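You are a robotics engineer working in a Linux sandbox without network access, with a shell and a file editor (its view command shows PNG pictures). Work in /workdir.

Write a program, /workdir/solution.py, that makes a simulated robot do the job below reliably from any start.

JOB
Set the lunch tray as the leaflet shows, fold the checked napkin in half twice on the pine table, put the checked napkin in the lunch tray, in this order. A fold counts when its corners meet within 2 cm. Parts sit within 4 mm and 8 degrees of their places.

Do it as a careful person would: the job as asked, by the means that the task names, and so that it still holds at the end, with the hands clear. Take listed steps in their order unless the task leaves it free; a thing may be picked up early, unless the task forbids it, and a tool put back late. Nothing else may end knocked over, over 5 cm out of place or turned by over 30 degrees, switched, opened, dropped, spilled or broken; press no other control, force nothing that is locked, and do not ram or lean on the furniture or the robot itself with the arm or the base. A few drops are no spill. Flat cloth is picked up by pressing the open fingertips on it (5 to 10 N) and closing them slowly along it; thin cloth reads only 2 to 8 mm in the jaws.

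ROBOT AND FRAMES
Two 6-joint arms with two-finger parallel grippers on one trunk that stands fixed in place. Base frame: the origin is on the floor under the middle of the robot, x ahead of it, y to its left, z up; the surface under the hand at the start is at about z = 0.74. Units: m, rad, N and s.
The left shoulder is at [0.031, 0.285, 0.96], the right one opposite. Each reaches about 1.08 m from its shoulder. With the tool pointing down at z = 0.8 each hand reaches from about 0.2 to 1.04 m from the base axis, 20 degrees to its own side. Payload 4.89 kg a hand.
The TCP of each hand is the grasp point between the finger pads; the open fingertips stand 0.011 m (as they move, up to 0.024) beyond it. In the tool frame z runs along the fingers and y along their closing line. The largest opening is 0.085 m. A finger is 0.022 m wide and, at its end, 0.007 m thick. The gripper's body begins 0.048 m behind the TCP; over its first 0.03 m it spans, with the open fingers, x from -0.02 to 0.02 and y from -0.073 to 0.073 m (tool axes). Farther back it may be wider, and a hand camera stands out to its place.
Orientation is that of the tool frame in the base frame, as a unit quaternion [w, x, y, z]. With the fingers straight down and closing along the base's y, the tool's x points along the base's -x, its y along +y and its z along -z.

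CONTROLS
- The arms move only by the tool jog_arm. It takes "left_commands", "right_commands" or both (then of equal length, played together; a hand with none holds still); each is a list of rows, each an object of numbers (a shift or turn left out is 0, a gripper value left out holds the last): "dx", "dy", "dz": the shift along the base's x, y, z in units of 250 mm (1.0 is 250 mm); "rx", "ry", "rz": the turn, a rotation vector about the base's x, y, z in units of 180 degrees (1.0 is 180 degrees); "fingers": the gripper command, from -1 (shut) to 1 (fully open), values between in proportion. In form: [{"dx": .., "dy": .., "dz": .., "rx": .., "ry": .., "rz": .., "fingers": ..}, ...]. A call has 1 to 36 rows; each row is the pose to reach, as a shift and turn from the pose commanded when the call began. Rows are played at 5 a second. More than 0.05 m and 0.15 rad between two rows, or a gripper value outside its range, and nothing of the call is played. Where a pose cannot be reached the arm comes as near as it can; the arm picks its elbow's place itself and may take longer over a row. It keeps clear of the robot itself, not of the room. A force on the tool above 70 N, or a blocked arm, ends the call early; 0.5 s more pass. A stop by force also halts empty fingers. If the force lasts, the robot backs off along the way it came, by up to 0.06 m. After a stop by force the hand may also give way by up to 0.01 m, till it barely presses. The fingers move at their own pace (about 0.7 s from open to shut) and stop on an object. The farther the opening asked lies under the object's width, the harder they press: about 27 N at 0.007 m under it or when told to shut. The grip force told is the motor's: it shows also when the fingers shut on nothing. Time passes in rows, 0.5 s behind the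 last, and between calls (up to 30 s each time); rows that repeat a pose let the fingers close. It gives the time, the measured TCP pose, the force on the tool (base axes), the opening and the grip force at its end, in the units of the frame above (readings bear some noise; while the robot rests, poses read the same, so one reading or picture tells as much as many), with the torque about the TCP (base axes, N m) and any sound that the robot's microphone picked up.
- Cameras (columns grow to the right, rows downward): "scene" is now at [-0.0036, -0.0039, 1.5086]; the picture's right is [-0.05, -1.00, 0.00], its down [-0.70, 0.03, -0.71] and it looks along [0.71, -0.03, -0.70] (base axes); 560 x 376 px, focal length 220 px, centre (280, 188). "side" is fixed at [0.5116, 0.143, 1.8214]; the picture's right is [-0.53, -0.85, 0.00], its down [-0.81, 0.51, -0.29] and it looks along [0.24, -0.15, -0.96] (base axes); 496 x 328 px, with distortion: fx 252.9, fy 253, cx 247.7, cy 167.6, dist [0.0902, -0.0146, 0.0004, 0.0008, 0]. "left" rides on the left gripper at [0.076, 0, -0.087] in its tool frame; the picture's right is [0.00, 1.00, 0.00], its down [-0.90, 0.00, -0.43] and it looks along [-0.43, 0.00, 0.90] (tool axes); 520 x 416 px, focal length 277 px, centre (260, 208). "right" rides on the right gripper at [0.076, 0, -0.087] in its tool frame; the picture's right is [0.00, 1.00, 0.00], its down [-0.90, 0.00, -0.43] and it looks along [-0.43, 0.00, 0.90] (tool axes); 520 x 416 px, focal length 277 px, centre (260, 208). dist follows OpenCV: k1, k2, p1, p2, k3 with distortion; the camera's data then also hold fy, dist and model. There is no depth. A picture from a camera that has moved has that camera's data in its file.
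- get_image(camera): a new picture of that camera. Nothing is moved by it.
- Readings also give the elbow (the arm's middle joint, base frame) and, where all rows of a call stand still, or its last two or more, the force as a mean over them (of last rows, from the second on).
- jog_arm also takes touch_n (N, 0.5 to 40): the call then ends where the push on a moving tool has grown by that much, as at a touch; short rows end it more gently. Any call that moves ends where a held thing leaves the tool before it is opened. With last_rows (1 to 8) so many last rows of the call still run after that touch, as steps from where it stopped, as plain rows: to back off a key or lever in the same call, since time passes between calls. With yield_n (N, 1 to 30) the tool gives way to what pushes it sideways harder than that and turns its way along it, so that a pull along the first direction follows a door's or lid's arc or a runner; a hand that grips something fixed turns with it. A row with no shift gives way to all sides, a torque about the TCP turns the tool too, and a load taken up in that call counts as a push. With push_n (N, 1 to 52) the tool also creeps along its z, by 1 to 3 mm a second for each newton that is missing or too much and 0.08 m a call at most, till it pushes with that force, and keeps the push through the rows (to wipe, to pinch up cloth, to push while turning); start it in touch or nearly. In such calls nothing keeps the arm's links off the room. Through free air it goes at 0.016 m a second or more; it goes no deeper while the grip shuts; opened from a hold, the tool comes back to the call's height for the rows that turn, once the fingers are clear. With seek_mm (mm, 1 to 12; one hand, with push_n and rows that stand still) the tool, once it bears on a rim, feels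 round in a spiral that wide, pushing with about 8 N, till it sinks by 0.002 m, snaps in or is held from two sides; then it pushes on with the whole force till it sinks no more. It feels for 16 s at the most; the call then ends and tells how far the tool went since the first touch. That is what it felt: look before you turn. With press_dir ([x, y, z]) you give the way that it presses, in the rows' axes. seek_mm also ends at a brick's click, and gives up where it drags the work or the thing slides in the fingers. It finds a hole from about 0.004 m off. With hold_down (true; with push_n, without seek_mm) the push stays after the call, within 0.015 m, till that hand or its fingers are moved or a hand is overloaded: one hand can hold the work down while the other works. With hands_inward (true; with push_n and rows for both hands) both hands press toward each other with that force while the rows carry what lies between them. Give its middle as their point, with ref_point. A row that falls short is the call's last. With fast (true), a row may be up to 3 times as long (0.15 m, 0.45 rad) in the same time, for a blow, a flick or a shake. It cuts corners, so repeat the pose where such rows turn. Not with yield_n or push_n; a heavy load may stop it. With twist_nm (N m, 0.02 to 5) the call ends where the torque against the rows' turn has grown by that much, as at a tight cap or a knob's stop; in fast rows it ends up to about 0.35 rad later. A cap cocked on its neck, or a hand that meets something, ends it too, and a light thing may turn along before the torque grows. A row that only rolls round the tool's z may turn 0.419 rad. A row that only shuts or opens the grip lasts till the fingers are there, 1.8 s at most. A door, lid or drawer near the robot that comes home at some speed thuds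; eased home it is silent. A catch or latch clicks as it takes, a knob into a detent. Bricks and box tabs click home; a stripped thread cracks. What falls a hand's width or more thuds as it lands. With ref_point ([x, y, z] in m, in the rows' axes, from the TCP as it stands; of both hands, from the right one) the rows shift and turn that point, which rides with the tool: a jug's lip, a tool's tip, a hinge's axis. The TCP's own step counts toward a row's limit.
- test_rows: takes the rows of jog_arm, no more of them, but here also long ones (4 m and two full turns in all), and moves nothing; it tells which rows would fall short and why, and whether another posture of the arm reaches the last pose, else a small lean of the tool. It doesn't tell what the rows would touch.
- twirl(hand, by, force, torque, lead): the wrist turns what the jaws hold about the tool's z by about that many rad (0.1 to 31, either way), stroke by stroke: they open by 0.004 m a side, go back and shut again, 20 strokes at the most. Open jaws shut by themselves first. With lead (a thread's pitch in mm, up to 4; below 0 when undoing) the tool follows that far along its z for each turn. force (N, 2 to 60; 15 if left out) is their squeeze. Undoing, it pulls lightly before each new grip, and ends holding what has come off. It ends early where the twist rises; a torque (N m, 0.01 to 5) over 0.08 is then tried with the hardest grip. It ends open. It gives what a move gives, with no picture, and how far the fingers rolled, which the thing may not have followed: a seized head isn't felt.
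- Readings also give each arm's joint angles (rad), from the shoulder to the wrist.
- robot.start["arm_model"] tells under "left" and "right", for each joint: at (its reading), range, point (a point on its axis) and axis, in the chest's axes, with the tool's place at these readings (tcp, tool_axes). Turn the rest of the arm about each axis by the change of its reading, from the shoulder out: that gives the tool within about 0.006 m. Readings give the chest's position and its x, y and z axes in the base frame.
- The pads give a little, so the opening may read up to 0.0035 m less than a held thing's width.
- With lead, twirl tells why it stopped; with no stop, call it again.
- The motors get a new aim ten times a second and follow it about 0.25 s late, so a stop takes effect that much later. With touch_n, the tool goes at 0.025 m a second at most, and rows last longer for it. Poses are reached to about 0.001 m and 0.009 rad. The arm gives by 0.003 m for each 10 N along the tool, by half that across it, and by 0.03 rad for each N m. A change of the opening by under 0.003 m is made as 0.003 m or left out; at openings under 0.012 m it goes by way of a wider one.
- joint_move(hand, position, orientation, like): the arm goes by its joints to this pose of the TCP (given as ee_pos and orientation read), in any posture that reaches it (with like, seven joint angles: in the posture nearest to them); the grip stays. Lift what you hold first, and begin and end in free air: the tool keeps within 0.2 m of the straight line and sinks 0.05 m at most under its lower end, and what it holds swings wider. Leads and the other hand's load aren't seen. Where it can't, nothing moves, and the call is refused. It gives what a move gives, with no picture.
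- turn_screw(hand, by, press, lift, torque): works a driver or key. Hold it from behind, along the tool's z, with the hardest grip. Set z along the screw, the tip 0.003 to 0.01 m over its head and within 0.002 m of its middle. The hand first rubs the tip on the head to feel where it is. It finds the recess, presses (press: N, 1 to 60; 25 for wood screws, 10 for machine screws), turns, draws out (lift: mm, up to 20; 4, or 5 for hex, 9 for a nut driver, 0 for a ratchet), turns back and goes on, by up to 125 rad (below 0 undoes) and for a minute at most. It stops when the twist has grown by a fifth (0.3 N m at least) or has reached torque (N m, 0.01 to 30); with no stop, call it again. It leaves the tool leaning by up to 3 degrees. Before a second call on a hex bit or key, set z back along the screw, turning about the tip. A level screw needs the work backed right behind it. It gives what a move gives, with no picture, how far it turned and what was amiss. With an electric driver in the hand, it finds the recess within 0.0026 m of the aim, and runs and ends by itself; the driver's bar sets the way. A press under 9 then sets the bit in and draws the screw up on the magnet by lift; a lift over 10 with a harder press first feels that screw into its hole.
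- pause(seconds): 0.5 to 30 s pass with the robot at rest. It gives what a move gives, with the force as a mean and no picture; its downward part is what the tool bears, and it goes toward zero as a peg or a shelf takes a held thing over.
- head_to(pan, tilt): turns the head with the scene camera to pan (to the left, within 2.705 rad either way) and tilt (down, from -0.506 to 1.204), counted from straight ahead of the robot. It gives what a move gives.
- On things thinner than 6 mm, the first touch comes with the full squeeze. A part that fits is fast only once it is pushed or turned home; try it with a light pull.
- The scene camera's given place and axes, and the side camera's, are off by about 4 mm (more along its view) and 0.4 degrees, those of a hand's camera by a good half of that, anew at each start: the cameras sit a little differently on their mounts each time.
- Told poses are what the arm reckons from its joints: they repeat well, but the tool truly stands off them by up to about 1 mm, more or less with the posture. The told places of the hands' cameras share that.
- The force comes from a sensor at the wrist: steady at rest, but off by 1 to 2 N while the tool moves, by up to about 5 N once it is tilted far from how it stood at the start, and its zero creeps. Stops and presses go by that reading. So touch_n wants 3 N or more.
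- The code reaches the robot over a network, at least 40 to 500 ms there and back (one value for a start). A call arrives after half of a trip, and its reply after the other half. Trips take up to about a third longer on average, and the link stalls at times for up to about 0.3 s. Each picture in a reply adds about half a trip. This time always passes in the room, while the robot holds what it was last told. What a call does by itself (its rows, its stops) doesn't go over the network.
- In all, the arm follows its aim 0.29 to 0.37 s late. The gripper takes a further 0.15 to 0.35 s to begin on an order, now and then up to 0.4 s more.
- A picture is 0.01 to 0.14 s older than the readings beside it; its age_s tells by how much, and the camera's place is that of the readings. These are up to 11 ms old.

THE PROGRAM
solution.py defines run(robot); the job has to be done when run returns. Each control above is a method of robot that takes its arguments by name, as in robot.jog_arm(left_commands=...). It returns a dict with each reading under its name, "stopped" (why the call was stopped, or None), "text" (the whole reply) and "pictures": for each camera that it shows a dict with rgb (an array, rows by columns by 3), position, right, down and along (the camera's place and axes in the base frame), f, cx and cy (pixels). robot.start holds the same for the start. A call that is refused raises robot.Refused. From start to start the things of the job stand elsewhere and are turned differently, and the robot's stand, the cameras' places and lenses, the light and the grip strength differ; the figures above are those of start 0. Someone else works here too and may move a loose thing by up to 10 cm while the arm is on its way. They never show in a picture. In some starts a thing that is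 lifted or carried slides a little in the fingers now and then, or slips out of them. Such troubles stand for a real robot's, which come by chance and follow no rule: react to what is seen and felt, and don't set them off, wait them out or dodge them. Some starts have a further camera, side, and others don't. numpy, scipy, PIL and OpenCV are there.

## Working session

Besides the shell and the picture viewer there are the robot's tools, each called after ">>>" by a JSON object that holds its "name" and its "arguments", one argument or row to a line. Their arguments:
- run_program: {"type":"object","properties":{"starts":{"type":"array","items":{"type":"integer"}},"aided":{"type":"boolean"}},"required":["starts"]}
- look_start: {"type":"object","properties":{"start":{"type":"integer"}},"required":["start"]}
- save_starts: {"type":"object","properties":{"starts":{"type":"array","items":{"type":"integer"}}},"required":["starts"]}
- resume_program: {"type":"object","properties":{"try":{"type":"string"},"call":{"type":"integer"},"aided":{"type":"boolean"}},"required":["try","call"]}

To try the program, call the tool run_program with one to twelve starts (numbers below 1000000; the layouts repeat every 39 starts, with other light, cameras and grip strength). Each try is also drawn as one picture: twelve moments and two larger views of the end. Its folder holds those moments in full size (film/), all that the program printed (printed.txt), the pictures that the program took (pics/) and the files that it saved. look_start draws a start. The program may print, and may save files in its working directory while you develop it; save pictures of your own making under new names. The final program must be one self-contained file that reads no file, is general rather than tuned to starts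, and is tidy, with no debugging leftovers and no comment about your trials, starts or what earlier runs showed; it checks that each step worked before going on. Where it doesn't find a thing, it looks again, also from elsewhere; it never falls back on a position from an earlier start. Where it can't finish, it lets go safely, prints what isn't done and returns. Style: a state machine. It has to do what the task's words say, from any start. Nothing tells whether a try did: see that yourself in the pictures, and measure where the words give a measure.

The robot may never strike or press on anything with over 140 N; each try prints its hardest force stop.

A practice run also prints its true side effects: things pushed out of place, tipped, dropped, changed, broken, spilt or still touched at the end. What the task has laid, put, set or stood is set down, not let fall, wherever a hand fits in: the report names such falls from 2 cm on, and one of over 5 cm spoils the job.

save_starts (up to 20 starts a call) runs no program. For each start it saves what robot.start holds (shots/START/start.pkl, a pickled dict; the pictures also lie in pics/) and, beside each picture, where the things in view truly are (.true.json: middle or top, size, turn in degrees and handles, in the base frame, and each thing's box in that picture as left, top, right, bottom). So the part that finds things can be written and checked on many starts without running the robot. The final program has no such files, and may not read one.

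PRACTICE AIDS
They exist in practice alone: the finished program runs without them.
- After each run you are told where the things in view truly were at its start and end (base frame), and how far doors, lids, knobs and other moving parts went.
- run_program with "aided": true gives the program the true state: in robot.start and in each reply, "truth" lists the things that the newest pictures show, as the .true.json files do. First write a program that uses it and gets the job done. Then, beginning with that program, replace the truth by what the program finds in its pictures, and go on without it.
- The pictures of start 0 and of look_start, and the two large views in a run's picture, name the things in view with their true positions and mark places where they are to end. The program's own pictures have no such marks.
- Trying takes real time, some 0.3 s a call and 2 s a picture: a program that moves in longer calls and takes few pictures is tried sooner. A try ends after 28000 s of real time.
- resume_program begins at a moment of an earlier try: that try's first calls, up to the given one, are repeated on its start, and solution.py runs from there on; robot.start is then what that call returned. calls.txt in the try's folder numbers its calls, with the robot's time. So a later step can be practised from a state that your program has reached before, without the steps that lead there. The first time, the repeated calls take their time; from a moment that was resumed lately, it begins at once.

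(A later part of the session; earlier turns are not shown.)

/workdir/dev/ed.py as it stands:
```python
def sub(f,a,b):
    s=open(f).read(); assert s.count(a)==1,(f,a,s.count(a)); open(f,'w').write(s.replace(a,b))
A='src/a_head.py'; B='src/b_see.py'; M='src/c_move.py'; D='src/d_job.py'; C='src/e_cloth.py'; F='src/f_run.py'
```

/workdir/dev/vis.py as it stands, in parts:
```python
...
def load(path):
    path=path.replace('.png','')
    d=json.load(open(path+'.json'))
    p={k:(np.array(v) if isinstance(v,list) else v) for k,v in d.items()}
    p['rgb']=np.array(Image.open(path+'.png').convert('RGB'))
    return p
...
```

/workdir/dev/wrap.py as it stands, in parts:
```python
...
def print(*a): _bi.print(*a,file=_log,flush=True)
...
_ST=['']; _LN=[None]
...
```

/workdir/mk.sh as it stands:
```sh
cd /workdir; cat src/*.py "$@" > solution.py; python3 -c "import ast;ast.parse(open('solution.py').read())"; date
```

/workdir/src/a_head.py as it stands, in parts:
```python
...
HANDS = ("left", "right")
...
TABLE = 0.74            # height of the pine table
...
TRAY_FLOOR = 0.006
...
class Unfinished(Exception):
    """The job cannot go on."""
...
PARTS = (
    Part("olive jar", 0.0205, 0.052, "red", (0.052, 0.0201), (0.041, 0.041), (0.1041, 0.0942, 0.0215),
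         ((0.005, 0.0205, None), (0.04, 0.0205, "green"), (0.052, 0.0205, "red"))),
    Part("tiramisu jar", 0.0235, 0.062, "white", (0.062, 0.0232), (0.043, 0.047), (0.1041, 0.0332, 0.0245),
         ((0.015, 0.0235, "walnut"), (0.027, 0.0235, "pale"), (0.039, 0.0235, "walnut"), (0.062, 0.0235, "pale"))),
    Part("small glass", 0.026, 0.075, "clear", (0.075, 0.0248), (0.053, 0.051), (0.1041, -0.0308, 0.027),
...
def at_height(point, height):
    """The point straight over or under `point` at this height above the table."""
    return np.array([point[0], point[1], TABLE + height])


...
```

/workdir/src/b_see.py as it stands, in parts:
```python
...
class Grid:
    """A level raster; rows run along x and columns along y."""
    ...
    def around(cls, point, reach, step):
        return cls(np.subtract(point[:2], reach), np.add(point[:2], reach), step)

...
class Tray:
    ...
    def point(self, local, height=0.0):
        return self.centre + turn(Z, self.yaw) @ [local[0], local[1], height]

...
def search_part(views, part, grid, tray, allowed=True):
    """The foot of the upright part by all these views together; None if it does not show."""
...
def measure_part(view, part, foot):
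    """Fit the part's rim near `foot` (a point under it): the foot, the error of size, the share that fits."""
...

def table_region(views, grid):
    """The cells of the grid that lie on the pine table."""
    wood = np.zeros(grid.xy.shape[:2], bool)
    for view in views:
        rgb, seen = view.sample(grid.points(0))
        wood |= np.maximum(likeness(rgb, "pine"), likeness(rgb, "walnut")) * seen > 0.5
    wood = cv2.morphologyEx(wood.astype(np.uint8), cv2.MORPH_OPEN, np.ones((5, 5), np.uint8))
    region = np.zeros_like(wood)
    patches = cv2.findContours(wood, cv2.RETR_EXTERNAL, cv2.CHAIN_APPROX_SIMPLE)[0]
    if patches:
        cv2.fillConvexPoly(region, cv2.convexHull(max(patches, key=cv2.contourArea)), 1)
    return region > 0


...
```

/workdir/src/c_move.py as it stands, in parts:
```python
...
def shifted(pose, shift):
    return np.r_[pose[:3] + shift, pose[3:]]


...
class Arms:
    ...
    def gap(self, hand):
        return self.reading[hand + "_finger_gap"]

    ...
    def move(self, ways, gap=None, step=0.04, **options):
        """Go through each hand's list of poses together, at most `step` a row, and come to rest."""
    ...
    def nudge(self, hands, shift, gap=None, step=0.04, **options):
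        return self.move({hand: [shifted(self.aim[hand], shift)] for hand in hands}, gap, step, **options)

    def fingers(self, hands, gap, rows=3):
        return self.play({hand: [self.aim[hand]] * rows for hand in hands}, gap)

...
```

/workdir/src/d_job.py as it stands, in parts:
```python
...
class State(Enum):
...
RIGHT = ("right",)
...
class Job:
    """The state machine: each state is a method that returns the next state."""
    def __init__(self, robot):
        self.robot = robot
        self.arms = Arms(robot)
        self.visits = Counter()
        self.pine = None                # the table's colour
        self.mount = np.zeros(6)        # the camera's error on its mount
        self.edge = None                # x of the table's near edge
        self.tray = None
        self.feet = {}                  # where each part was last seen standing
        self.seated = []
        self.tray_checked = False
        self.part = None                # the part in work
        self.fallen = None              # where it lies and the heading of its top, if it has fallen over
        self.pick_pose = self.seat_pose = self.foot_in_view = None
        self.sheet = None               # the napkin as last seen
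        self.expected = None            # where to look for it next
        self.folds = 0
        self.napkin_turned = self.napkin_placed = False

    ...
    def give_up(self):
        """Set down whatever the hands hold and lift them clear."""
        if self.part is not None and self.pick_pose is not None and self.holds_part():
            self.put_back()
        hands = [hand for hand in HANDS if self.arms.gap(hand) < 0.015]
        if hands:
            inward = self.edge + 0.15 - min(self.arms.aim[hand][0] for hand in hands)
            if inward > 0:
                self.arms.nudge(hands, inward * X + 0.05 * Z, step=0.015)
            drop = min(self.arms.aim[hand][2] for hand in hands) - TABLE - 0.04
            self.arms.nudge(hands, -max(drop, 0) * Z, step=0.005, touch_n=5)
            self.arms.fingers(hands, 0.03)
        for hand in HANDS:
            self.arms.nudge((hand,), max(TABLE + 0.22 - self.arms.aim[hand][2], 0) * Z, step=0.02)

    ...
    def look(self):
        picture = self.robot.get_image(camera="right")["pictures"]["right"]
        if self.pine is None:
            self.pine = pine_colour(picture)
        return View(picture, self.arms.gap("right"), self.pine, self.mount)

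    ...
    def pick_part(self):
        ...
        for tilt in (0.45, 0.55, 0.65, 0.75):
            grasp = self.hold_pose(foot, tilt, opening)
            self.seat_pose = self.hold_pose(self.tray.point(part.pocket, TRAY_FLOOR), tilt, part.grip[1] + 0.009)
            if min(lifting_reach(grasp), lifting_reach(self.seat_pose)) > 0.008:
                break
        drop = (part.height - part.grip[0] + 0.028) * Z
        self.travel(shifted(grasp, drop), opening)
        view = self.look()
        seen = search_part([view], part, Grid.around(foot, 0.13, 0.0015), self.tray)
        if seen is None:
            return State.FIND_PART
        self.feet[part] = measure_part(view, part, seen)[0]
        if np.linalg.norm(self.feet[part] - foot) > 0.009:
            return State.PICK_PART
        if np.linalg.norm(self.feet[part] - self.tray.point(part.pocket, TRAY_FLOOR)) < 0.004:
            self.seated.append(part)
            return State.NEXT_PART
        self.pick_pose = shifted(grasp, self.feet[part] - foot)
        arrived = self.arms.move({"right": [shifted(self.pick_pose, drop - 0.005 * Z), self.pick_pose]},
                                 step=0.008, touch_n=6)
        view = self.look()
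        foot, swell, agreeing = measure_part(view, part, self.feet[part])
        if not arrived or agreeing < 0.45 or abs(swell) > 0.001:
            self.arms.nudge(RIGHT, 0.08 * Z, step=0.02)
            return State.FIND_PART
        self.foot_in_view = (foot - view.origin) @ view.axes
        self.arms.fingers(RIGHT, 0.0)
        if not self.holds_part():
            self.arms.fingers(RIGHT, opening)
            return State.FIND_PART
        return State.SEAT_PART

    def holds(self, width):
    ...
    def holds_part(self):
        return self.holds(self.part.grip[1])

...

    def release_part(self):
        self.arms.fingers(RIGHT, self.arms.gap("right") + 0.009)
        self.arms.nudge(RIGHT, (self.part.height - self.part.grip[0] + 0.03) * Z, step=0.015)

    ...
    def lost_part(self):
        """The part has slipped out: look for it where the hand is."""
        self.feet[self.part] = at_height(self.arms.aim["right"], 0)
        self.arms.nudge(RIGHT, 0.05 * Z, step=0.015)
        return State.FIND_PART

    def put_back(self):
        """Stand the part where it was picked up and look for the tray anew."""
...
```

View /workdir/tmp/m.png

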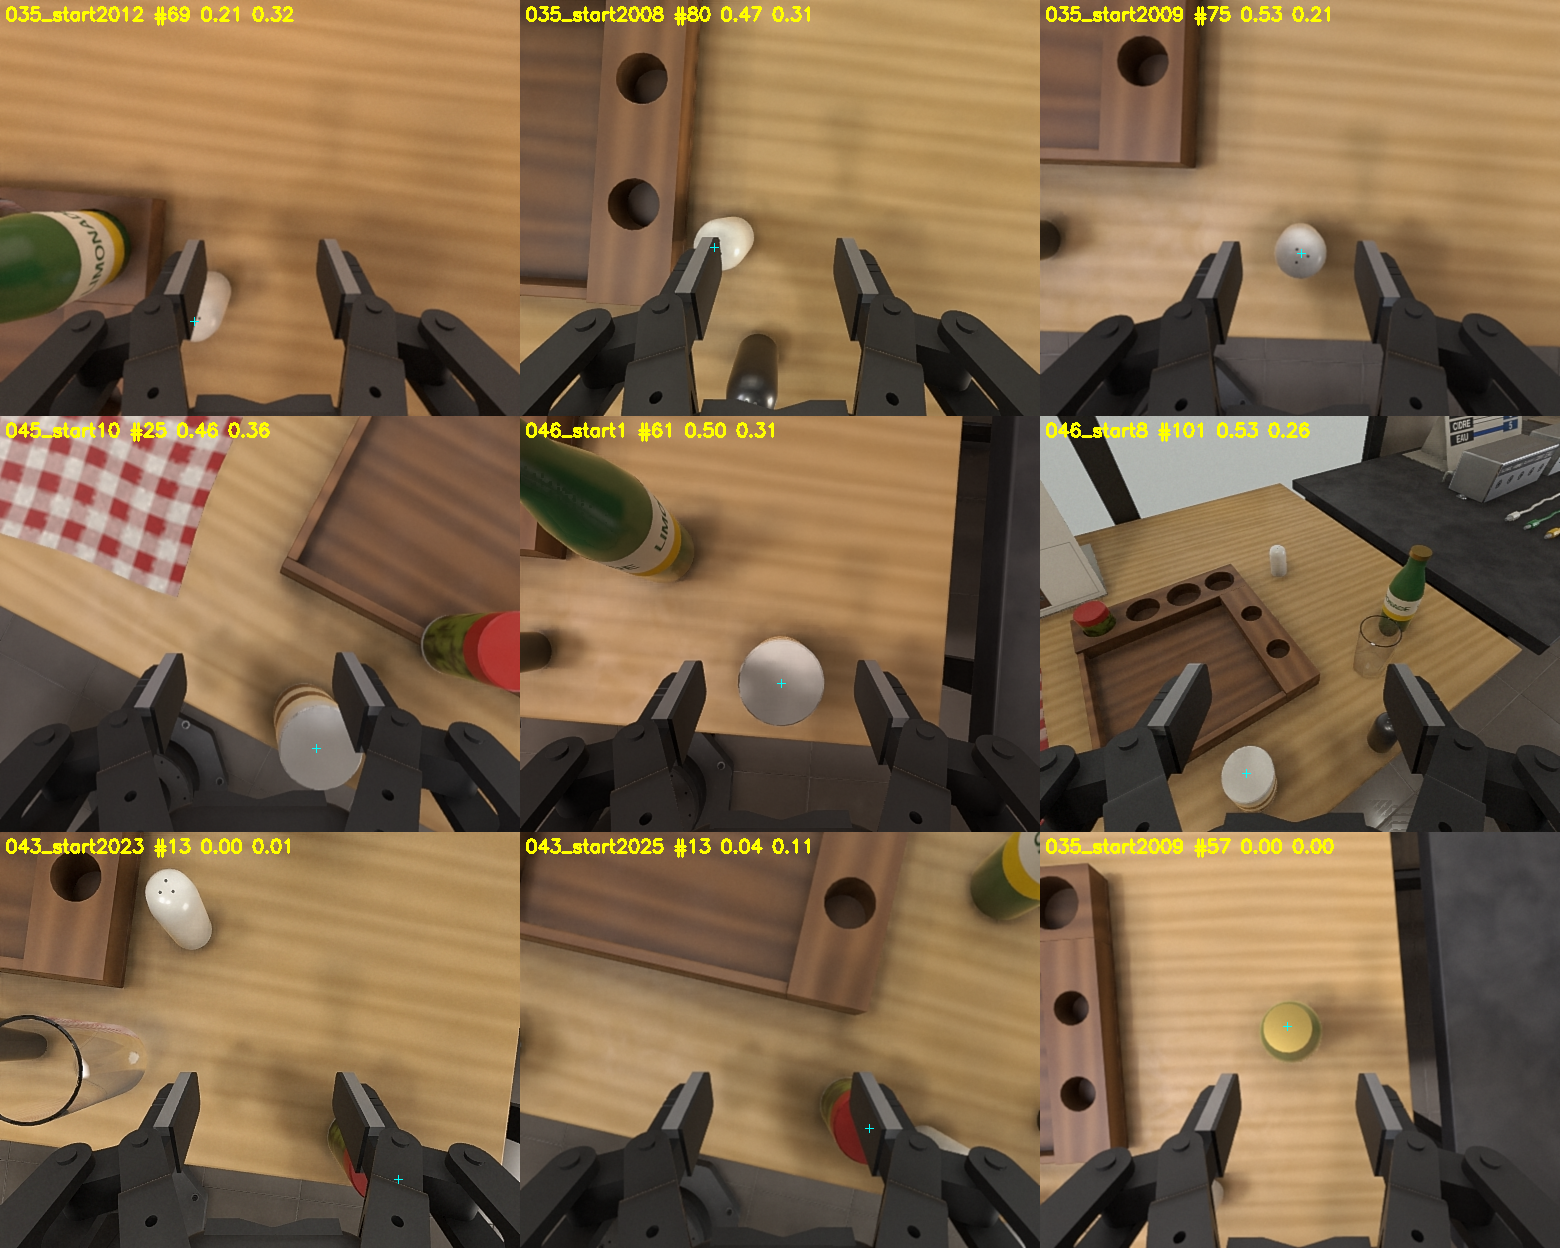

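```bash
cd /workdir && cat > dev/t_hov.py <<'EOF'
import re,glob,numpy as np,collections
R=collections.defaultdict(list)
for d in sorted(sum((glob.glob('runs/%s_*'%r) for r in ('021','035','043','045','046','048')),[])):
    try: L=open(d+'/log.txt').read().split('STATE ')
    except: continue
    for b in L:
        if b.startswith('PICK_PART'):
            n=b.split('\n')[0][10:]
            m=re.findall(r'measure_part \[[^]]*\] (\S+) (\S+)',b)
            if len(m)==2: R[n].append([float(x) for x in m[0]+m[1]]+[d[5:]])
for n,r in R.items():
    a=np.array([x[:4] for x in r]); print(n,len(r),'hover swell %.4f..%.4f agree %s | down swell %.4f..%.4f agree %s'%(a[:,0].min(),a[:,0].max(),np.sort(a[:,1])[:4].round(2),a[:,2].min(),a[:,2].max(),np.sort(a[:,3])[:4].round(2)))
EOF
python3 dev/t_hov.py
```

```text
olive jar 49 hover swell -0.0005..0.0003 agree [0.58 0.62 0.68 0.68] | down swell -0.0005..0.0003 agree [0.64 0.68 0.69 0.71]
tiramisu jar 51 hover swell -0.0002..0.0003 agree [0.61 0.67 0.67 0.71] | down swell -0.0002..0.0004 agree [0.61 0.62 0.64 0.68]
small glass 42 hover swell -0.0003..0.0002 agree [0.68 0.74 0.78 0.79] | down swell -0.0005..0.0004 agree [0.61 0.62 0.67 0.67]
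lemonade bottle 38 hover swell -0.0003..0.0000 agree [0.83 0.86 0.89 0.9 ] | down swell -0.0002..-0.0000 agree [0.86 0.87 0.89 0.92]
salt cellar 49 hover swell 0.0002..0.0008 agree [0.86 0.88 0.88 0.89] | down swell -0.0002..0.0005 agree [0.75 0.8  0.83 0.84]
pepper pot 35 hover swell -0.0004..-0.0000 agree [0.77 0.83 0.85 0.87] | down swell -0.0001..0.0002 agree [0.74 0.86 0.87 0.87]
```

```bash
cd /workdir && python3 - <<'EOF'
import sys; sys.path.insert(0,'dev')
from ed import *
sub(B,'''def table_region(views, grid):''','''def sighted_foot(view, part, foot):
    """The part's foot as measured near `foot`; None if its rim does not show there."""
    foot, swell, agreeing = measure_part(view, part, foot)
    return foot if agreeing > 0.45 and abs(swell) < 0.0012 else None


def table_region(views, grid):''')
sub(D,'''        seen = search_part([view], part, Grid.around(foot, 0.13, 0.0015), self.tray)
        if seen is None:
            return State.FIND_PART
        self.feet[part] = measure_part(view, part, seen)[0]
        if np.linalg.norm(self.feet[part] - foot) > 0.009:
            return State.PICK_PART
        if np.linalg.norm(self.feet[part] - self.tray.point(part.pocket, TRAY_FLOOR)) < 0.004:
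            self.seated.append(part)
            return State.NEXT_PART
        self.pick_pose = shifted(grasp, self.feet[part] - foot)
        arrived = self.arms.move({"right": [shifted(self.pick_pose, drop - 0.005 * Z), self.pick_pose]},
                                 step=0.008, touch_n=6)
        view = self.look()
        foot, swell, agreeing = measure_part(view, part, self.feet[part])
        if not arrived or agreeing < 0.45 or abs(swell) > 0.001:
            self.arms.nudge(RIGHT, 0.08 * Z, step=0.02)
            return State.FIND_PART
        self.foot_in_view = (foot - view.origin) @ view.axes
        self.arms.fingers(RIGHT, 0.0)
        if not self.holds_part():
            self.arms.fingers(RIGHT, opening)
            return State.FIND_PART
        return State.SEAT_PART
''','''        seen = sighted_foot(view, part, foot)
        if seen is None:
            seen = search_part([view], part, Grid.around(foot, 0.13, 0.0015), self.tray)
            self.feet[part] = foot if seen is None else seen
            return State.FIND_PART if seen is None else State.PICK_PART
        self.feet[part] = seen
        if np.linalg.norm(seen - self.tray.point(part.pocket, TRAY_FLOOR)) < 0.004:
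            self.seated.append(part)
            return State.NEXT_PART
        grasp = shifted(grasp, seen - foot)
        arrived = self.arms.move({"right": [shifted(grasp, drop - 0.005 * Z), grasp]}, step=0.008, touch_n=6)
        view = self.look()
        seen = sighted_foot(view, part, seen)
        if not arrived or seen is None:
            self.arms.nudge(RIGHT, 0.08 * Z, step=0.02)
            return State.FIND_PART
        self.arms.fingers(RIGHT, 0.0)
        if not self.holds_part():
            self.arms.fingers(RIGHT, opening)
            return State.FIND_PART
        self.pick_pose, self.foot_in_view = grasp, (seen - view.origin) @ view.axes
        return State.SEAT_PART
''')
sub(D,'''        if self.part is not None and self.pick_pose is not None and self.holds_part():
            self.put_back()
        hands = [hand for hand in HANDS if self.arms.gap(hand) < 0.015]
        if hands:
''','''        if self.pick_pose is not None:
            self.put_back()
        hands = [hand for hand in HANDS if self.arms.reading[hand + "_grip_force"] > 3]
        if hands:
''')
sub(D,'''            drop = min(self.arms.aim[hand][2] for hand in hands) - TABLE - 0.04
            self.arms.nudge(hands, -max(drop, 0) * Z, step=0.005, touch_n=5)
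            self.arms.fingers(hands, 0.03)
''','''            drop = min(self.arms.aim[hand][2] for hand in hands) - TABLE - 0.035
            self.arms.nudge(hands, -max(drop, 0) * Z, step=0.005, touch_n=5)
            self.arms.fingers(hands, max(map(self.arms.gap, hands)) + 0.02)
''')
sub(D,'''    def release_part(self):
''','''    def release_part(self):
        self.pick_pose = None
''')
sub(D,'''        self.feet[self.part] = at_height(self.arms.aim["right"], 0)
        self.arms.nudge(RIGHT, 0.05 * Z, step=0.015)
''','''        self.pick_pose, self.feet[self.part] = None, at_height(self.arms.aim["right"], 0)
        self.arms.nudge(RIGHT, 0.05 * Z, step=0.015)
''')
sub(D,'''        self.pick_pose = self.seat_pose = self.foot_in_view = None
''','''        self.pick_pose = None           # where it was picked up, while it is held
        self.foot_in_view = None        # and where its foot then lay in the camera's frame
        self.seat_pose = None
''')
EOF
ls shots | wc -l; ls shots/3/pics shots/3; python3 -c "
import json;print(json.dumps(json.load(open('shots/3/pics/000_scene.true.json')))[:1800])"; cat runs/048_start0/calls.txt | head -5; grep -o "right_grip_force[^,]*" -r runs/048_start0/calls.txt | head -3
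```

```text
39
shots/3:
pics
start.pkl

shots/3/pics:
000_left.json
000_left.png
000_left.true.json
000_right.json
000_right.png
000_right.true.json
000_scene.json
000_scene.png
000_scene.true.json
000_side.json
000_side.png
000_side.true.json
{"time_s": 0.0, "things": [{"name": "olive jar", "centre": [0.659, -0.158, 0.766], "size": [0.041, 0.041, 0.052], "yaw": -105.0, "tilt": 0, "foot_top_z": [0.74, 0.792], "box": [320, 218, 331, 233]}, {"name": "tiramisu jar", "centre": [0.636, -0.045, 0.771], "size": [0.047, 0.047, 0.062], "yaw": -65.0, "tilt": 0, "foot_top_z": [0.74, 0.802], "box": [293, 218, 305, 236]}, {"name": "small glass", "centre": [0.753, -0.34, 0.777], "size": [0.052, 0.052, 0.075], "yaw": 170.0, "tilt": 0, "foot_top_z": [0.74, 0.815], "box": [357, 199, 373, 219]}, {"name": "lemonade bottle", "centre": [0.62, -0.357, 0.809], "size": [0.048, 0.048, 0.138], "yaw": 137.0, "tilt": 0, "foot_top_z": [0.74, 0.878], "box": [368, 213, 387, 243]}, {"name": "salt cellar", "centre": [0.91, -0.352, 0.768], "size": [0.03, 0.03, 0.056], "yaw": -33.0, "tilt": 0, "foot_top_z": [0.74, 0.796], "box": [356, 183, 364, 195]}, {"name": "pepper pot", "centre": [0.616, 0.129, 0.768], "size": [0.03, 0.03, 0.056], "yaw": 23.0, "tilt": 0, "foot_top_z": [0.74, 0.796], "box": [253, 223, 261, 236]}, {"name": "checked napkin", "centre": [0.856, 0.211, 0.74], "corners": [[0.673, 0.36, 0.741], [0.707, 0.039, 0.741], [1.029, 0.067, 0.741], [0.994, 0.389, 0.741]], "top_z": 0.743, "own_corners": [[0.673, 0.36, 0.741], [0.707, 0.039, 0.741], [1.029, 0.067, 0.741], [0.994, 0.389, 0.741]], "lies_open": 1.0, "box": [208, 175, 280, 221]}, {"name": "pine table", "top": [0.942, 0.08, 0.74], "size": [1.29, 0.71], "yaw": -90.0}, {"name": "lunch tray", "top": [0.813, -0.123, 0.746], "size": [0.2, 0.2],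 "yaw": -90.0}]}
1 3.1 s jog_arm
2 5.1 s jog_arm
3 5.3 s get_image
4 7.8 s jog_arm
5 8.0 s get_image
```

```bash
cd /workdir && cat > dev/t_leaf.py <<'EOF'
import sys,json,glob,numpy as np,cv2
from PIL import Image
ims=[]
for s in range(39):
    tj=json.load(open(f'shots/{s}/pics/000_scene.true.json'))['things']
    tb=np.array([t for t in tj if t['name']=='pine table'][0]['top'])
    c=json.load(open(f'shots/{s}/pics/000_scene.json')); im=np.array(Image.open(f'shots/{s}/pics/000_scene.png').convert('RGB'))
    p=tb+[0.17,-0.1,0.08]-np.array(c['position']); u=c['cx']+c['f']*p@c['right']/(p@c['along']); v=c['cy']+c['f']*p@c['down']/(p@c['along'])
    ims.append(cv2.resize(cv2.getRectSubPix(im,(70,50),(float(u),float(v))),None,fx=3,fy=3,interpolation=cv2.INTER_CUBIC))
ims.append(ims[0]*0)
Image.fromarray(np.vstack([np.hstack(ims[i:i+8]) for i in range(0,40,8)])).save('tmp/m.png')
EOF
python3 dev/t_leaf.py; ls tmp | head -80
```

```text
a.png
b.png
j6.py
m.png
m0.png
m1.png
mounts.npy
reach.py
resume.py
src_029
src_036
src_043
v.py
```

View /workdir/tmp/m.png

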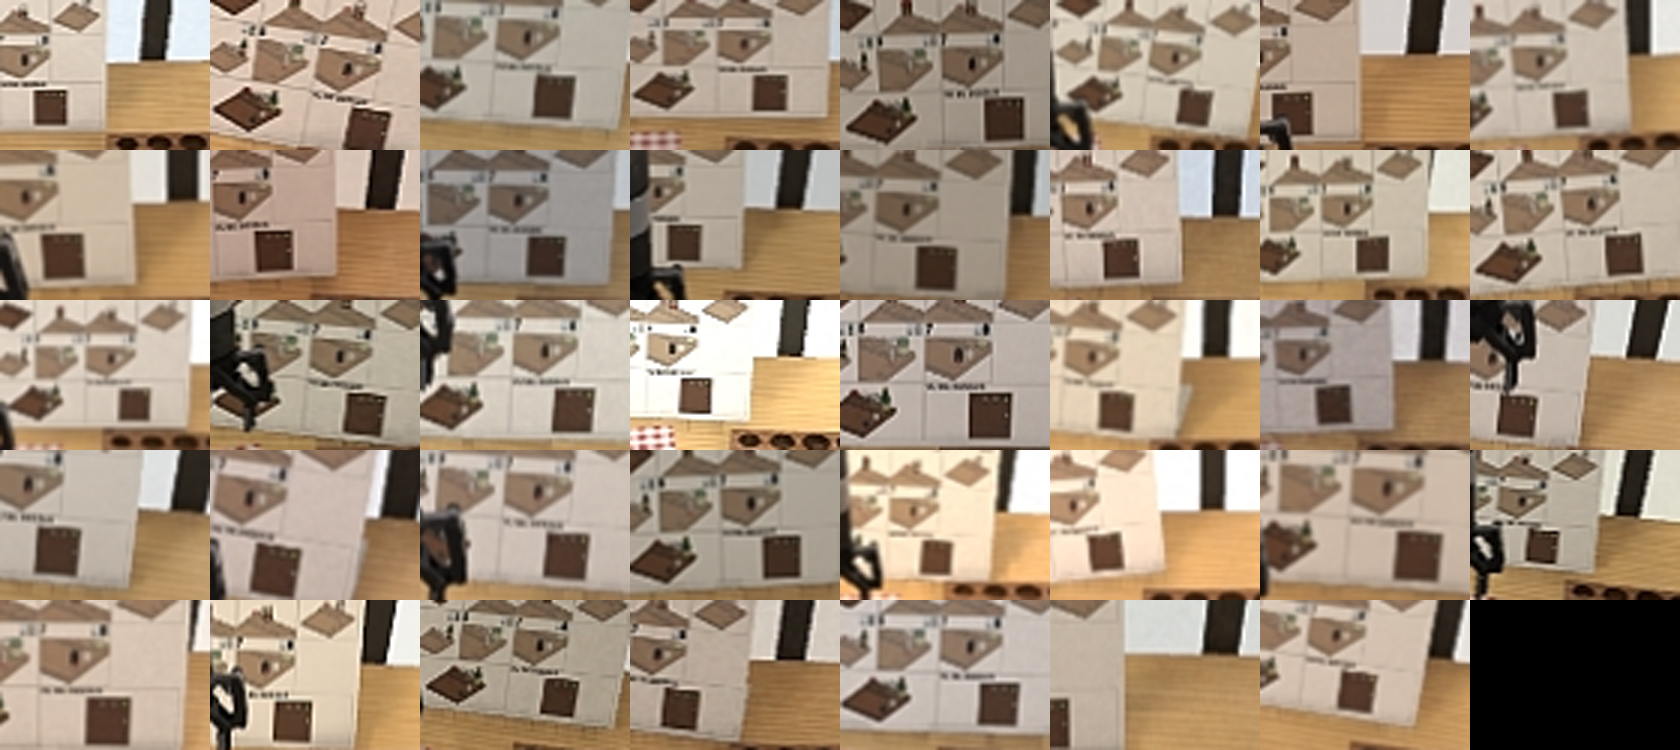

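```bash
cd /workdir && cat dev/clothonly.py; head -c 400 dev/ids.py; echo; cat > dev/fail.py <<'EOF'

# ---- development: injected failures
VARIANTS.update({2:dict(fail='seat'),3:dict(fail='fold1'),4:dict(fail='fold2'),5:dict(fail='carry')})
_np0=Job.next_part
def _np1(self):
    if TUNE['fail']!='seat': self.seated=list(PARTS); self.tray_checked=True
    return _np0(self)
Job.next_part=_np1
_hf=Job.held_foot
def _hf1(self,view):
    if TUNE['fail']=='seat' and self.part.name.startswith('tira'): raise Unfinished('injected')
    return _hf(self,view)
Job.held_foot=_hf1
_gl=Job.glide
def _gl1(self,keys,*a,**k):
    r=_gl(self,keys,*a,**k)
    if dict(fold1='FIRST',fold2='SECOND',carry='CARRY').get(TUNE['fail'],'?') in _ST[0] and keys[-1][3]>0.15: raise Unfinished('injected')
    return r
Job.glide=_gl1
EOF
sh mk.sh dev/wrap.py dev/ids.py dev/fail.py
```

```text
def _skip(self):
    self.part=None; return State.FIND_NAPKIN
Job.next_part=_skip
Job.locate_parts=lambda self,views,parts: []
Job.check_tray=lambda self: State.DONE
IDS={(0.6318, 0.1608, 1.0149): 0, (0.6042, 0.248, 1.0512): 1, (0.6224, 0.2472, 1.0882): 2, (0.5561, 0.2114, 1.0092): 3, (0.5623, 0.3537, 0.9954): 4, (0.5461, 0.1269, 1.0615): 5, (0.6382, 0.0688, 0.9837): 6, (0.6961, 0.3056, 1.017): 7, (0.5317, 0.1765, 1.0679): 8, (0.5776, 0.1806, 1.0479): 9, (0.5993, 0.0932, 1.0007): 10, (0.5506, 0.1045, 0.9965): 11, (0.5038, 0.2461, 1.0888): 12, (0.6465, 0.3668, 
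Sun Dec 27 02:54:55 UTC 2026
```

>>> {"name": "run_program", "arguments": {
  "starts": [2,3,4,5],
  "aided": true
}}

```text
start 2: the program ran to its end; ended at 91 s after 41 calls; force stops 0; side effects: none; picture: runs/049_start2/film.png
truly, at the start (base frame, m): olive jar middle [0.555, -0.007, 0.766], turned 163.0 degrees; tiramisu jar middle [0.675, -0.296, 0.771], turned -157.0 degrees; small glass middle [0.881, -0.418, 0.777], turned -56.0 degrees; lemonade bottle middle [0.637, -0.374, 0.809], turned 116.0 degrees; salt cellar middle [0.753, -0.314, 0.768], turned -166.0 degrees; pepper pot middle [0.531, -0.127, 0.768], turned -122.0 degrees; checked napkin middle [0.737, 0.284, 0.74], its own corners [[0.6, 0.477, 0.741], [0.549, 0.157, 0.741], [0.866, 0.1, 0.741], [0.918, 0.419, 0.741]], 100% lying open; pine table top [0.842, 0.13, 0.74], turned -90.0 degrees; lunch tray top [0.713, -0.073, 0.746], turned -90.0 degrees; lunch tray middle [0.744, -0.095, 0.754], turned -90.0 degrees
truly, at the end (base frame, m): olive jar middle [0.849, -0.002, 0.772], turned 156.0 degrees; tiramisu jar middle [0.675, -0.297, 0.771], turned -156.0 degrees; small glass middle [0.881, -0.418, 0.777], turned -56.0 degrees; lemonade bottle middle [0.637, -0.374, 0.809], turned 116.0 degrees; salt cellar middle [0.753, -0.314, 0.768], turned -166.0 degrees; pepper pot middle [0.531, -0.127, 0.768], turned -122.0 degrees; checked napkin middle [0.737, 0.284, 0.74], its own corners [[0.6, 0.477, 0.741], [0.549, 0.157, 0.741], [0.866, 0.1, 0.741], [0.918, 0.419, 0.741]], 100% lying open; pine table top [0.842, 0.13, 0.74], turned -90.0 degrees; lunch tray top [0.713, -0.073, 0.746], turned -90.0 degrees; lunch tray middle [0.744, -0.095, 0.754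], turned -90.0 degrees

start 3: the program ran to its end; ended at 124 s after 37 calls; force stops 0; side effects: none; picture: runs/049_start3/film.png
truly, at the start (base frame, m): olive jar middle [0.659, -0.158, 0.766], turned -105.0 degrees; tiramisu jar middle [0.636, -0.045, 0.771], turned -65.0 degrees; small glass middle [0.753, -0.34, 0.777], turned 170.0 degrees; lemonade bottle middle [0.62, -0.357, 0.809], turned 137.0 degrees; salt cellar middle [0.91, -0.352, 0.768], turned -33.0 degrees; pepper pot middle [0.616, 0.129, 0.768], turned 23.0 degrees; checked napkin middle [0.856, 0.211, 0.74], its own corners [[0.673, 0.36, 0.741], [0.707, 0.039, 0.741], [1.029, 0.067, 0.741], [0.994, 0.389, 0.741]], 100% lying open; pine table top [0.942, 0.08, 0.74], turned -90.0 degrees; lunch tray top [0.813, -0.123, 0.746], turned -90.0 degrees
truly, at the end (base frame, m): olive jar middle [0.659, -0.158, 0.766], turned -105.0 degrees; tiramisu jar middle [0.636, -0.045, 0.771], turned -65.0 degrees; small glass middle [0.753, -0.34, 0.777], turned 170.0 degrees; lemonade bottle middle [0.62, -0.357, 0.809], turned 137.0 degrees; salt cellar middle [0.91, -0.352, 0.768], turned -33.0 degrees; pepper pot middle [0.615, 0.129, 0.768], turned 22.0 degrees; checked napkin middle [0.788, 0.226, 0.745], its own corners [[0.955, 0.249, 0.741], [0.636, 0.235, 0.741], [0.626, 0.218, 0.741], [0.945, 0.224, 0.741]], 37% lying open; pine table top [0.942, 0.08, 0.74], turned -90.0 degrees; lunch tray top [0.813, -0.123, 0.746], turned -90.0 degrees; leaflet middle [1.17, 0.007, 0.873], turned -87.0 degrees

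start 4: the program ran to its end; ended at 172 s after 53 calls; force stops 0; side effects: none; picture: runs/049_start4/film.png
truly, at the start (base frame, m): olive jar middle [0.563, -0.043, 0.766], turned -111.0 degrees; tiramisu jar middle [0.584, 0.066, 0.771], turned 125.0 degrees; small glass middle [0.746, -0.319, 0.777], turned -148.0 degrees; lemonade bottle middle [0.881, -0.256, 0.809], turned -165.0 degrees; salt cellar middle [0.621, -0.066, 0.768], turned -88.0 degrees; pepper pot middle [0.7, -0.234, 0.768], turned 63.0 degrees; checked napkin middle [0.794, 0.347, 0.74], its own corners [[0.645, 0.531, 0.741], [0.614, 0.209, 0.741], [0.935, 0.171, 0.741], [0.966, 0.493, 0.741]], 100% lying open; pine table top [0.892, 0.18, 0.74], turned -90.0 degrees; lunch tray top [0.763, -0.023, 0.746], turned -90.0 degrees; lunch tray middle [0.794, -0.045, 0.754], turned -90.0 degrees
truly, at the end (base frame, m): olive jar middle [0.563, -0.043, 0.766], turned -111.0 degrees; tiramisu jar middle [0.586, 0.063, 0.771], turned 128.0 degrees; small glass middle [0.746, -0.319, 0.777], turned -148.0 degrees; lemonade bottle middle [0.881, -0.256, 0.809], turned -165.0 degrees; salt cellar middle [0.621, -0.066, 0.768], turned -88.0 degrees; pepper pot middle [0.7, -0.234, 0.768], turned 63.0 degrees; checked napkin middle [0.686, 0.19, 0.746], its own corners [[0.706, 0.274, 0.741], [0.709, 0.268, 0.75], [0.71, 0.265, 0.75], [0.698, 0.267, 0.741]], 20% lying open; pine table top [0.892, 0.18, 0.74], turned -90.0 degrees; lunch tray top [0.763, -0.023, 0.746], turned -90.0 degrees; lunch tray middle [0.794, -0.045, 0.754], turned -90.0 degrees; leaflet middle [1.065, 0.09, 0.873], turned -85.0 degrees

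start 5: the program ran to its end; ended at 246 s after 80 calls; force stops 0; side effects: none; picture: runs/049_start5/film.png
truly, at the start (base frame, m): olive jar middle [0.705, -0.045, 0.766], turned 41.0 degrees; tiramisu jar middle [0.696, -0.162, 0.771], turned 2.0 degrees; small glass middle [0.749, -0.422, 0.777], turned -67.0 degrees; lemonade bottle middle [0.74, -0.329, 0.809], turned 175.0 degrees; salt cellar middle [0.837, -0.384, 0.768], turned 131.0 degrees; pepper pot middle [0.941, -0.312, 0.768], turned -166.0 degrees; checked napkin middle [0.879, 0.206, 0.74], its own corners [[0.677, 0.329, 0.741], [0.756, 0.015, 0.741], [1.07, 0.088, 0.741], [0.991, 0.401, 0.741]], 100% lying open; pine table top [0.992, 0.08, 0.74], turned -90.0 degrees; lunch tray top [0.863, -0.123, 0.746], turned -90.0 degrees
truly, at the end (base frame, m): olive jar middle [0.705, -0.045, 0.766], turned 41.0 degrees; tiramisu jar middle [0.696, -0.162, 0.771], turned 2.0 degrees; small glass middle [0.749, -0.422, 0.777], turned -67.0 degrees; lemonade bottle middle [0.74, -0.329, 0.809], turned 175.0 degrees; salt cellar middle [0.837, -0.384, 0.768], turned 131.0 degrees; pepper pot middle [0.941, -0.312, 0.768], turned -166.0 degrees; checked napkin middle [0.922, -0.123, 0.757], its own corners [[0.903, -0.202, 0.767], [0.907, -0.199, 0.768], [0.907, -0.2, 0.769], [0.911, -0.198, 0.766]], 13% lying open; pine table top [0.992, 0.08, 0.74], turned -90.0 degrees; lunch tray top [0.863, -0.123, 0.746], turned -90.0 degrees; lunch tray middle [0.894, -0.145, 0.754], turned -90.0 degrees; leaflet middle [1.194, -0.011, 0.873], turned -99.0 degrees
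```

```bash
cd /workdir; ls runs | tail -6; for d in runs/049_*; do echo == $d; sed -n '/^Stopped/,$p' $d/log.txt | grep -v "nap \|fitted\|search_tray" | cut -c1-230; done
```

```text
048_start6
048_start8
049_start2
049_start3
049_start4
049_start5
== runs/049_start2
Stopped: injected.  Not done: stand the tiramisu jar in its pocket; stand the small glass in its pocket; stand the lemonade bottle in its pocket; stand the salt cellar in its pocket; stand the pepper pot in its pocket; fold the na
STATE PUT_BACK tiramisu jar
  #33 t75 r17 [0.6776, -0.2985, 0.8693] F[0.7, -0.9, -0.8] g0.0468  
  #34 t77 r6 [0.6773, -0.2982, 0.8088] F[0.7, -0.9, 0.0] g0.0468  
  #35 t80 r14 [0.6775, -0.2988, 0.7941] F[0.8, -0.5, 1.8] g0.0468 {'touch_n': 4} STOP stopped in row 12 (right hand): the force on the tool changed by as much as was asked; the
  #36 t82 r3 [0.6775, -0.2988, 0.7942] F[0.6, -0.4, 1.2] g0.0564  
  #37 t84 r5 [0.6772, -0.2989, 0.8429] F[-0.2, -1.0, 0.9] g0.0564  
  #38 t89 r21 [0.6969, -0.1335, 1.054] F[-0.1, -0.9, 0.4] g0.0852  
  #39 picture right
  #40 t90 l1 [0.4494, 0.5199, 1.0798] F[0.1, 0.1, 0.1] g0.0852  
  #41 t91 r1 [0.697, -0.1336, 1.054] F[-0.2, -1.1, 0.5] g0.0852  
END
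== runs/049_start3
Stopped: injected.  Not done: fold the napkin twice; put the napkin in the tray.
  #32 t106 l11 [0.9297, 0.2351, 0.9663] F[0.1, 0.2, 0.1] g0.0020 r11 [0.655, 0.2337, 0.97] F[-0.1, 0.2, 0.6] g0.0020  
   SHORT ('left', array([-0.0883,  0.001 , -0.0377,  0.006 , -0.006 , -0.008 ])) ('right', array([-0.077 , -0.0004, -0.034 ,  0.004 ,  0.002 , -0.008 ])) ['left hand out of reach, approached as far as the arm can: row 4 (row 4: jo
  #33 t114 l36 [0.9303, 0.235, 0.7896] F[0.3, 0.2, 0.0] g0.0020 r36 [0.6553, 0.2334, 0.7942] F[0.0, -0.2, 0.5] g0.0020 {'touch_n': 5} 
  #34 t115 l4 [0.9303, 0.2351, 0.7754] F[0.4, 0.1, 0.5] g0.0020 r4 [0.655, 0.2334, 0.7797] F[1.1, 0.2, 0.7] g0.0020 {'touch_n': 5} 
  #35 t118 l3 [0.9303, 0.2351, 0.7754] F[0.6, 0.3, 0.7] g0.0221 r3 [0.655, 0.2334, 0.7799] F[1.1, 0.3, 0.5] g0.0221  
  #36 t121 l11 [0.9302, 0.2347, 0.9603] F[0.3, -0.2, -0.3] g0.0221  
  #37 t124 r11 [0.6547, 0.2329, 0.9608] F[0.4, 0.3, 0.1] g0.0221  
END
== runs/049_start4
Stopped: injected.  Not done: fold the napkin twice; put the napkin in the tray.
  #48 t153 l13 [0.6823, 0.2477, 0.9805] F[-0.8, 1.0, -0.5] g0.0019 r13 [0.682, 0.1339, 0.9806] F[-0.2, 0.4, -0.4] g0.0019  
  #49 t161 l36 [0.6822, 0.2475, 0.8044] F[-0.3, 0.6, -0.4] g0.0019 r36 [0.6826, 0.1339, 0.8044] F[-0.5, 1.0, 0.6] g0.0019 {'touch_n': 5} 
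  #50 t164 l7 [0.6825, 0.2471, 0.7751] F[-0.4, 0.4, 0.6] g0.0019 r7 [0.6823, 0.134, 0.7756] F[0.6, 0.6, 2.3] g0.0019 {'touch_n': 5} 
  #51 t165 l3 [0.6823, 0.2472, 0.7743] F[-0.5, 0.8, 0.4] g0.0221 r3 [0.6824, 0.134, 0.7747] F[0.0, 0.3, 0.4] g0.0221  
  #52 t169 l11 [0.682, 0.2471, 0.9598] F[0.0, 0.4, -0.7] g0.0221  
  #53 t172 r11 [0.6819, 0.1336, 0.9592] F[0.2, -0.1, 0.0] g0.0221  
END
== runs/049_start5
Stopped: injected.  Not done: put the napkin in the tray.
  #77 t238 l36 [0.9272, -0.067, 0.7833] F[0.1, 0.3, 0.6] g0.0028 r36 [0.9268, -0.1806, 0.7816] F[0.5, 3.5, -1.5] g0.0028 {'touch_n': 5} STOP stopped in row 36 (left hand): the force on the tool changed by as much as was asked; the
  #78 t240 l3 [0.9266, -0.0669, 0.7833] F[0.2, 1.0, -0.2] g0.0228 r3 [0.9267, -0.1805, 0.7821] F[0.5, 3.6, -1.0] g0.0228  
  #79 t243 l10 [0.9262, -0.067, 0.9598] F[0.1, 0.0, -2.4] g0.0228  
  #80 t246 r10 [0.9269, -0.1805, 0.9603] F[0.3, 3.6, -2.3] g0.0228  
END
```

```bash
cd /workdir && grep -n "sighted_foot\|pick_pose\|grip_force" src/*.py; cat src/*.py | awk 'length>120{print NR": "length}'
```

```text
src/b_see.py:363:def sighted_foot(view, part, foot):
src/d_job.py:52:        self.pick_pose = None           # where it was picked up, while it is held
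src/d_job.py:75:        if self.pick_pose is not None:
src/d_job.py:77:        hands = [hand for hand in HANDS if self.arms.reading[hand + "_grip_force"] > 3]
src/d_job.py:259:        seen = sighted_foot(view, part, foot)
src/d_job.py:271:        seen = sighted_foot(view, part, seen)
src/d_job.py:279:        self.pick_pose, self.foot_in_view = grasp, (seen - view.origin) @ view.axes
src/d_job.py:327:        self.pick_pose = None
src/d_job.py:366:        self.pick_pose, self.feet[self.part] = None, at_height(self.arms.aim["right"], 0)
src/d_job.py:372:        self.carry(self.pick_pose)
src/d_job.py:373:        self.arms.move({"right": [shifted(self.pick_pose, 0.015 * Z)]}, step=0.015)
981: 121
1058: 123
```

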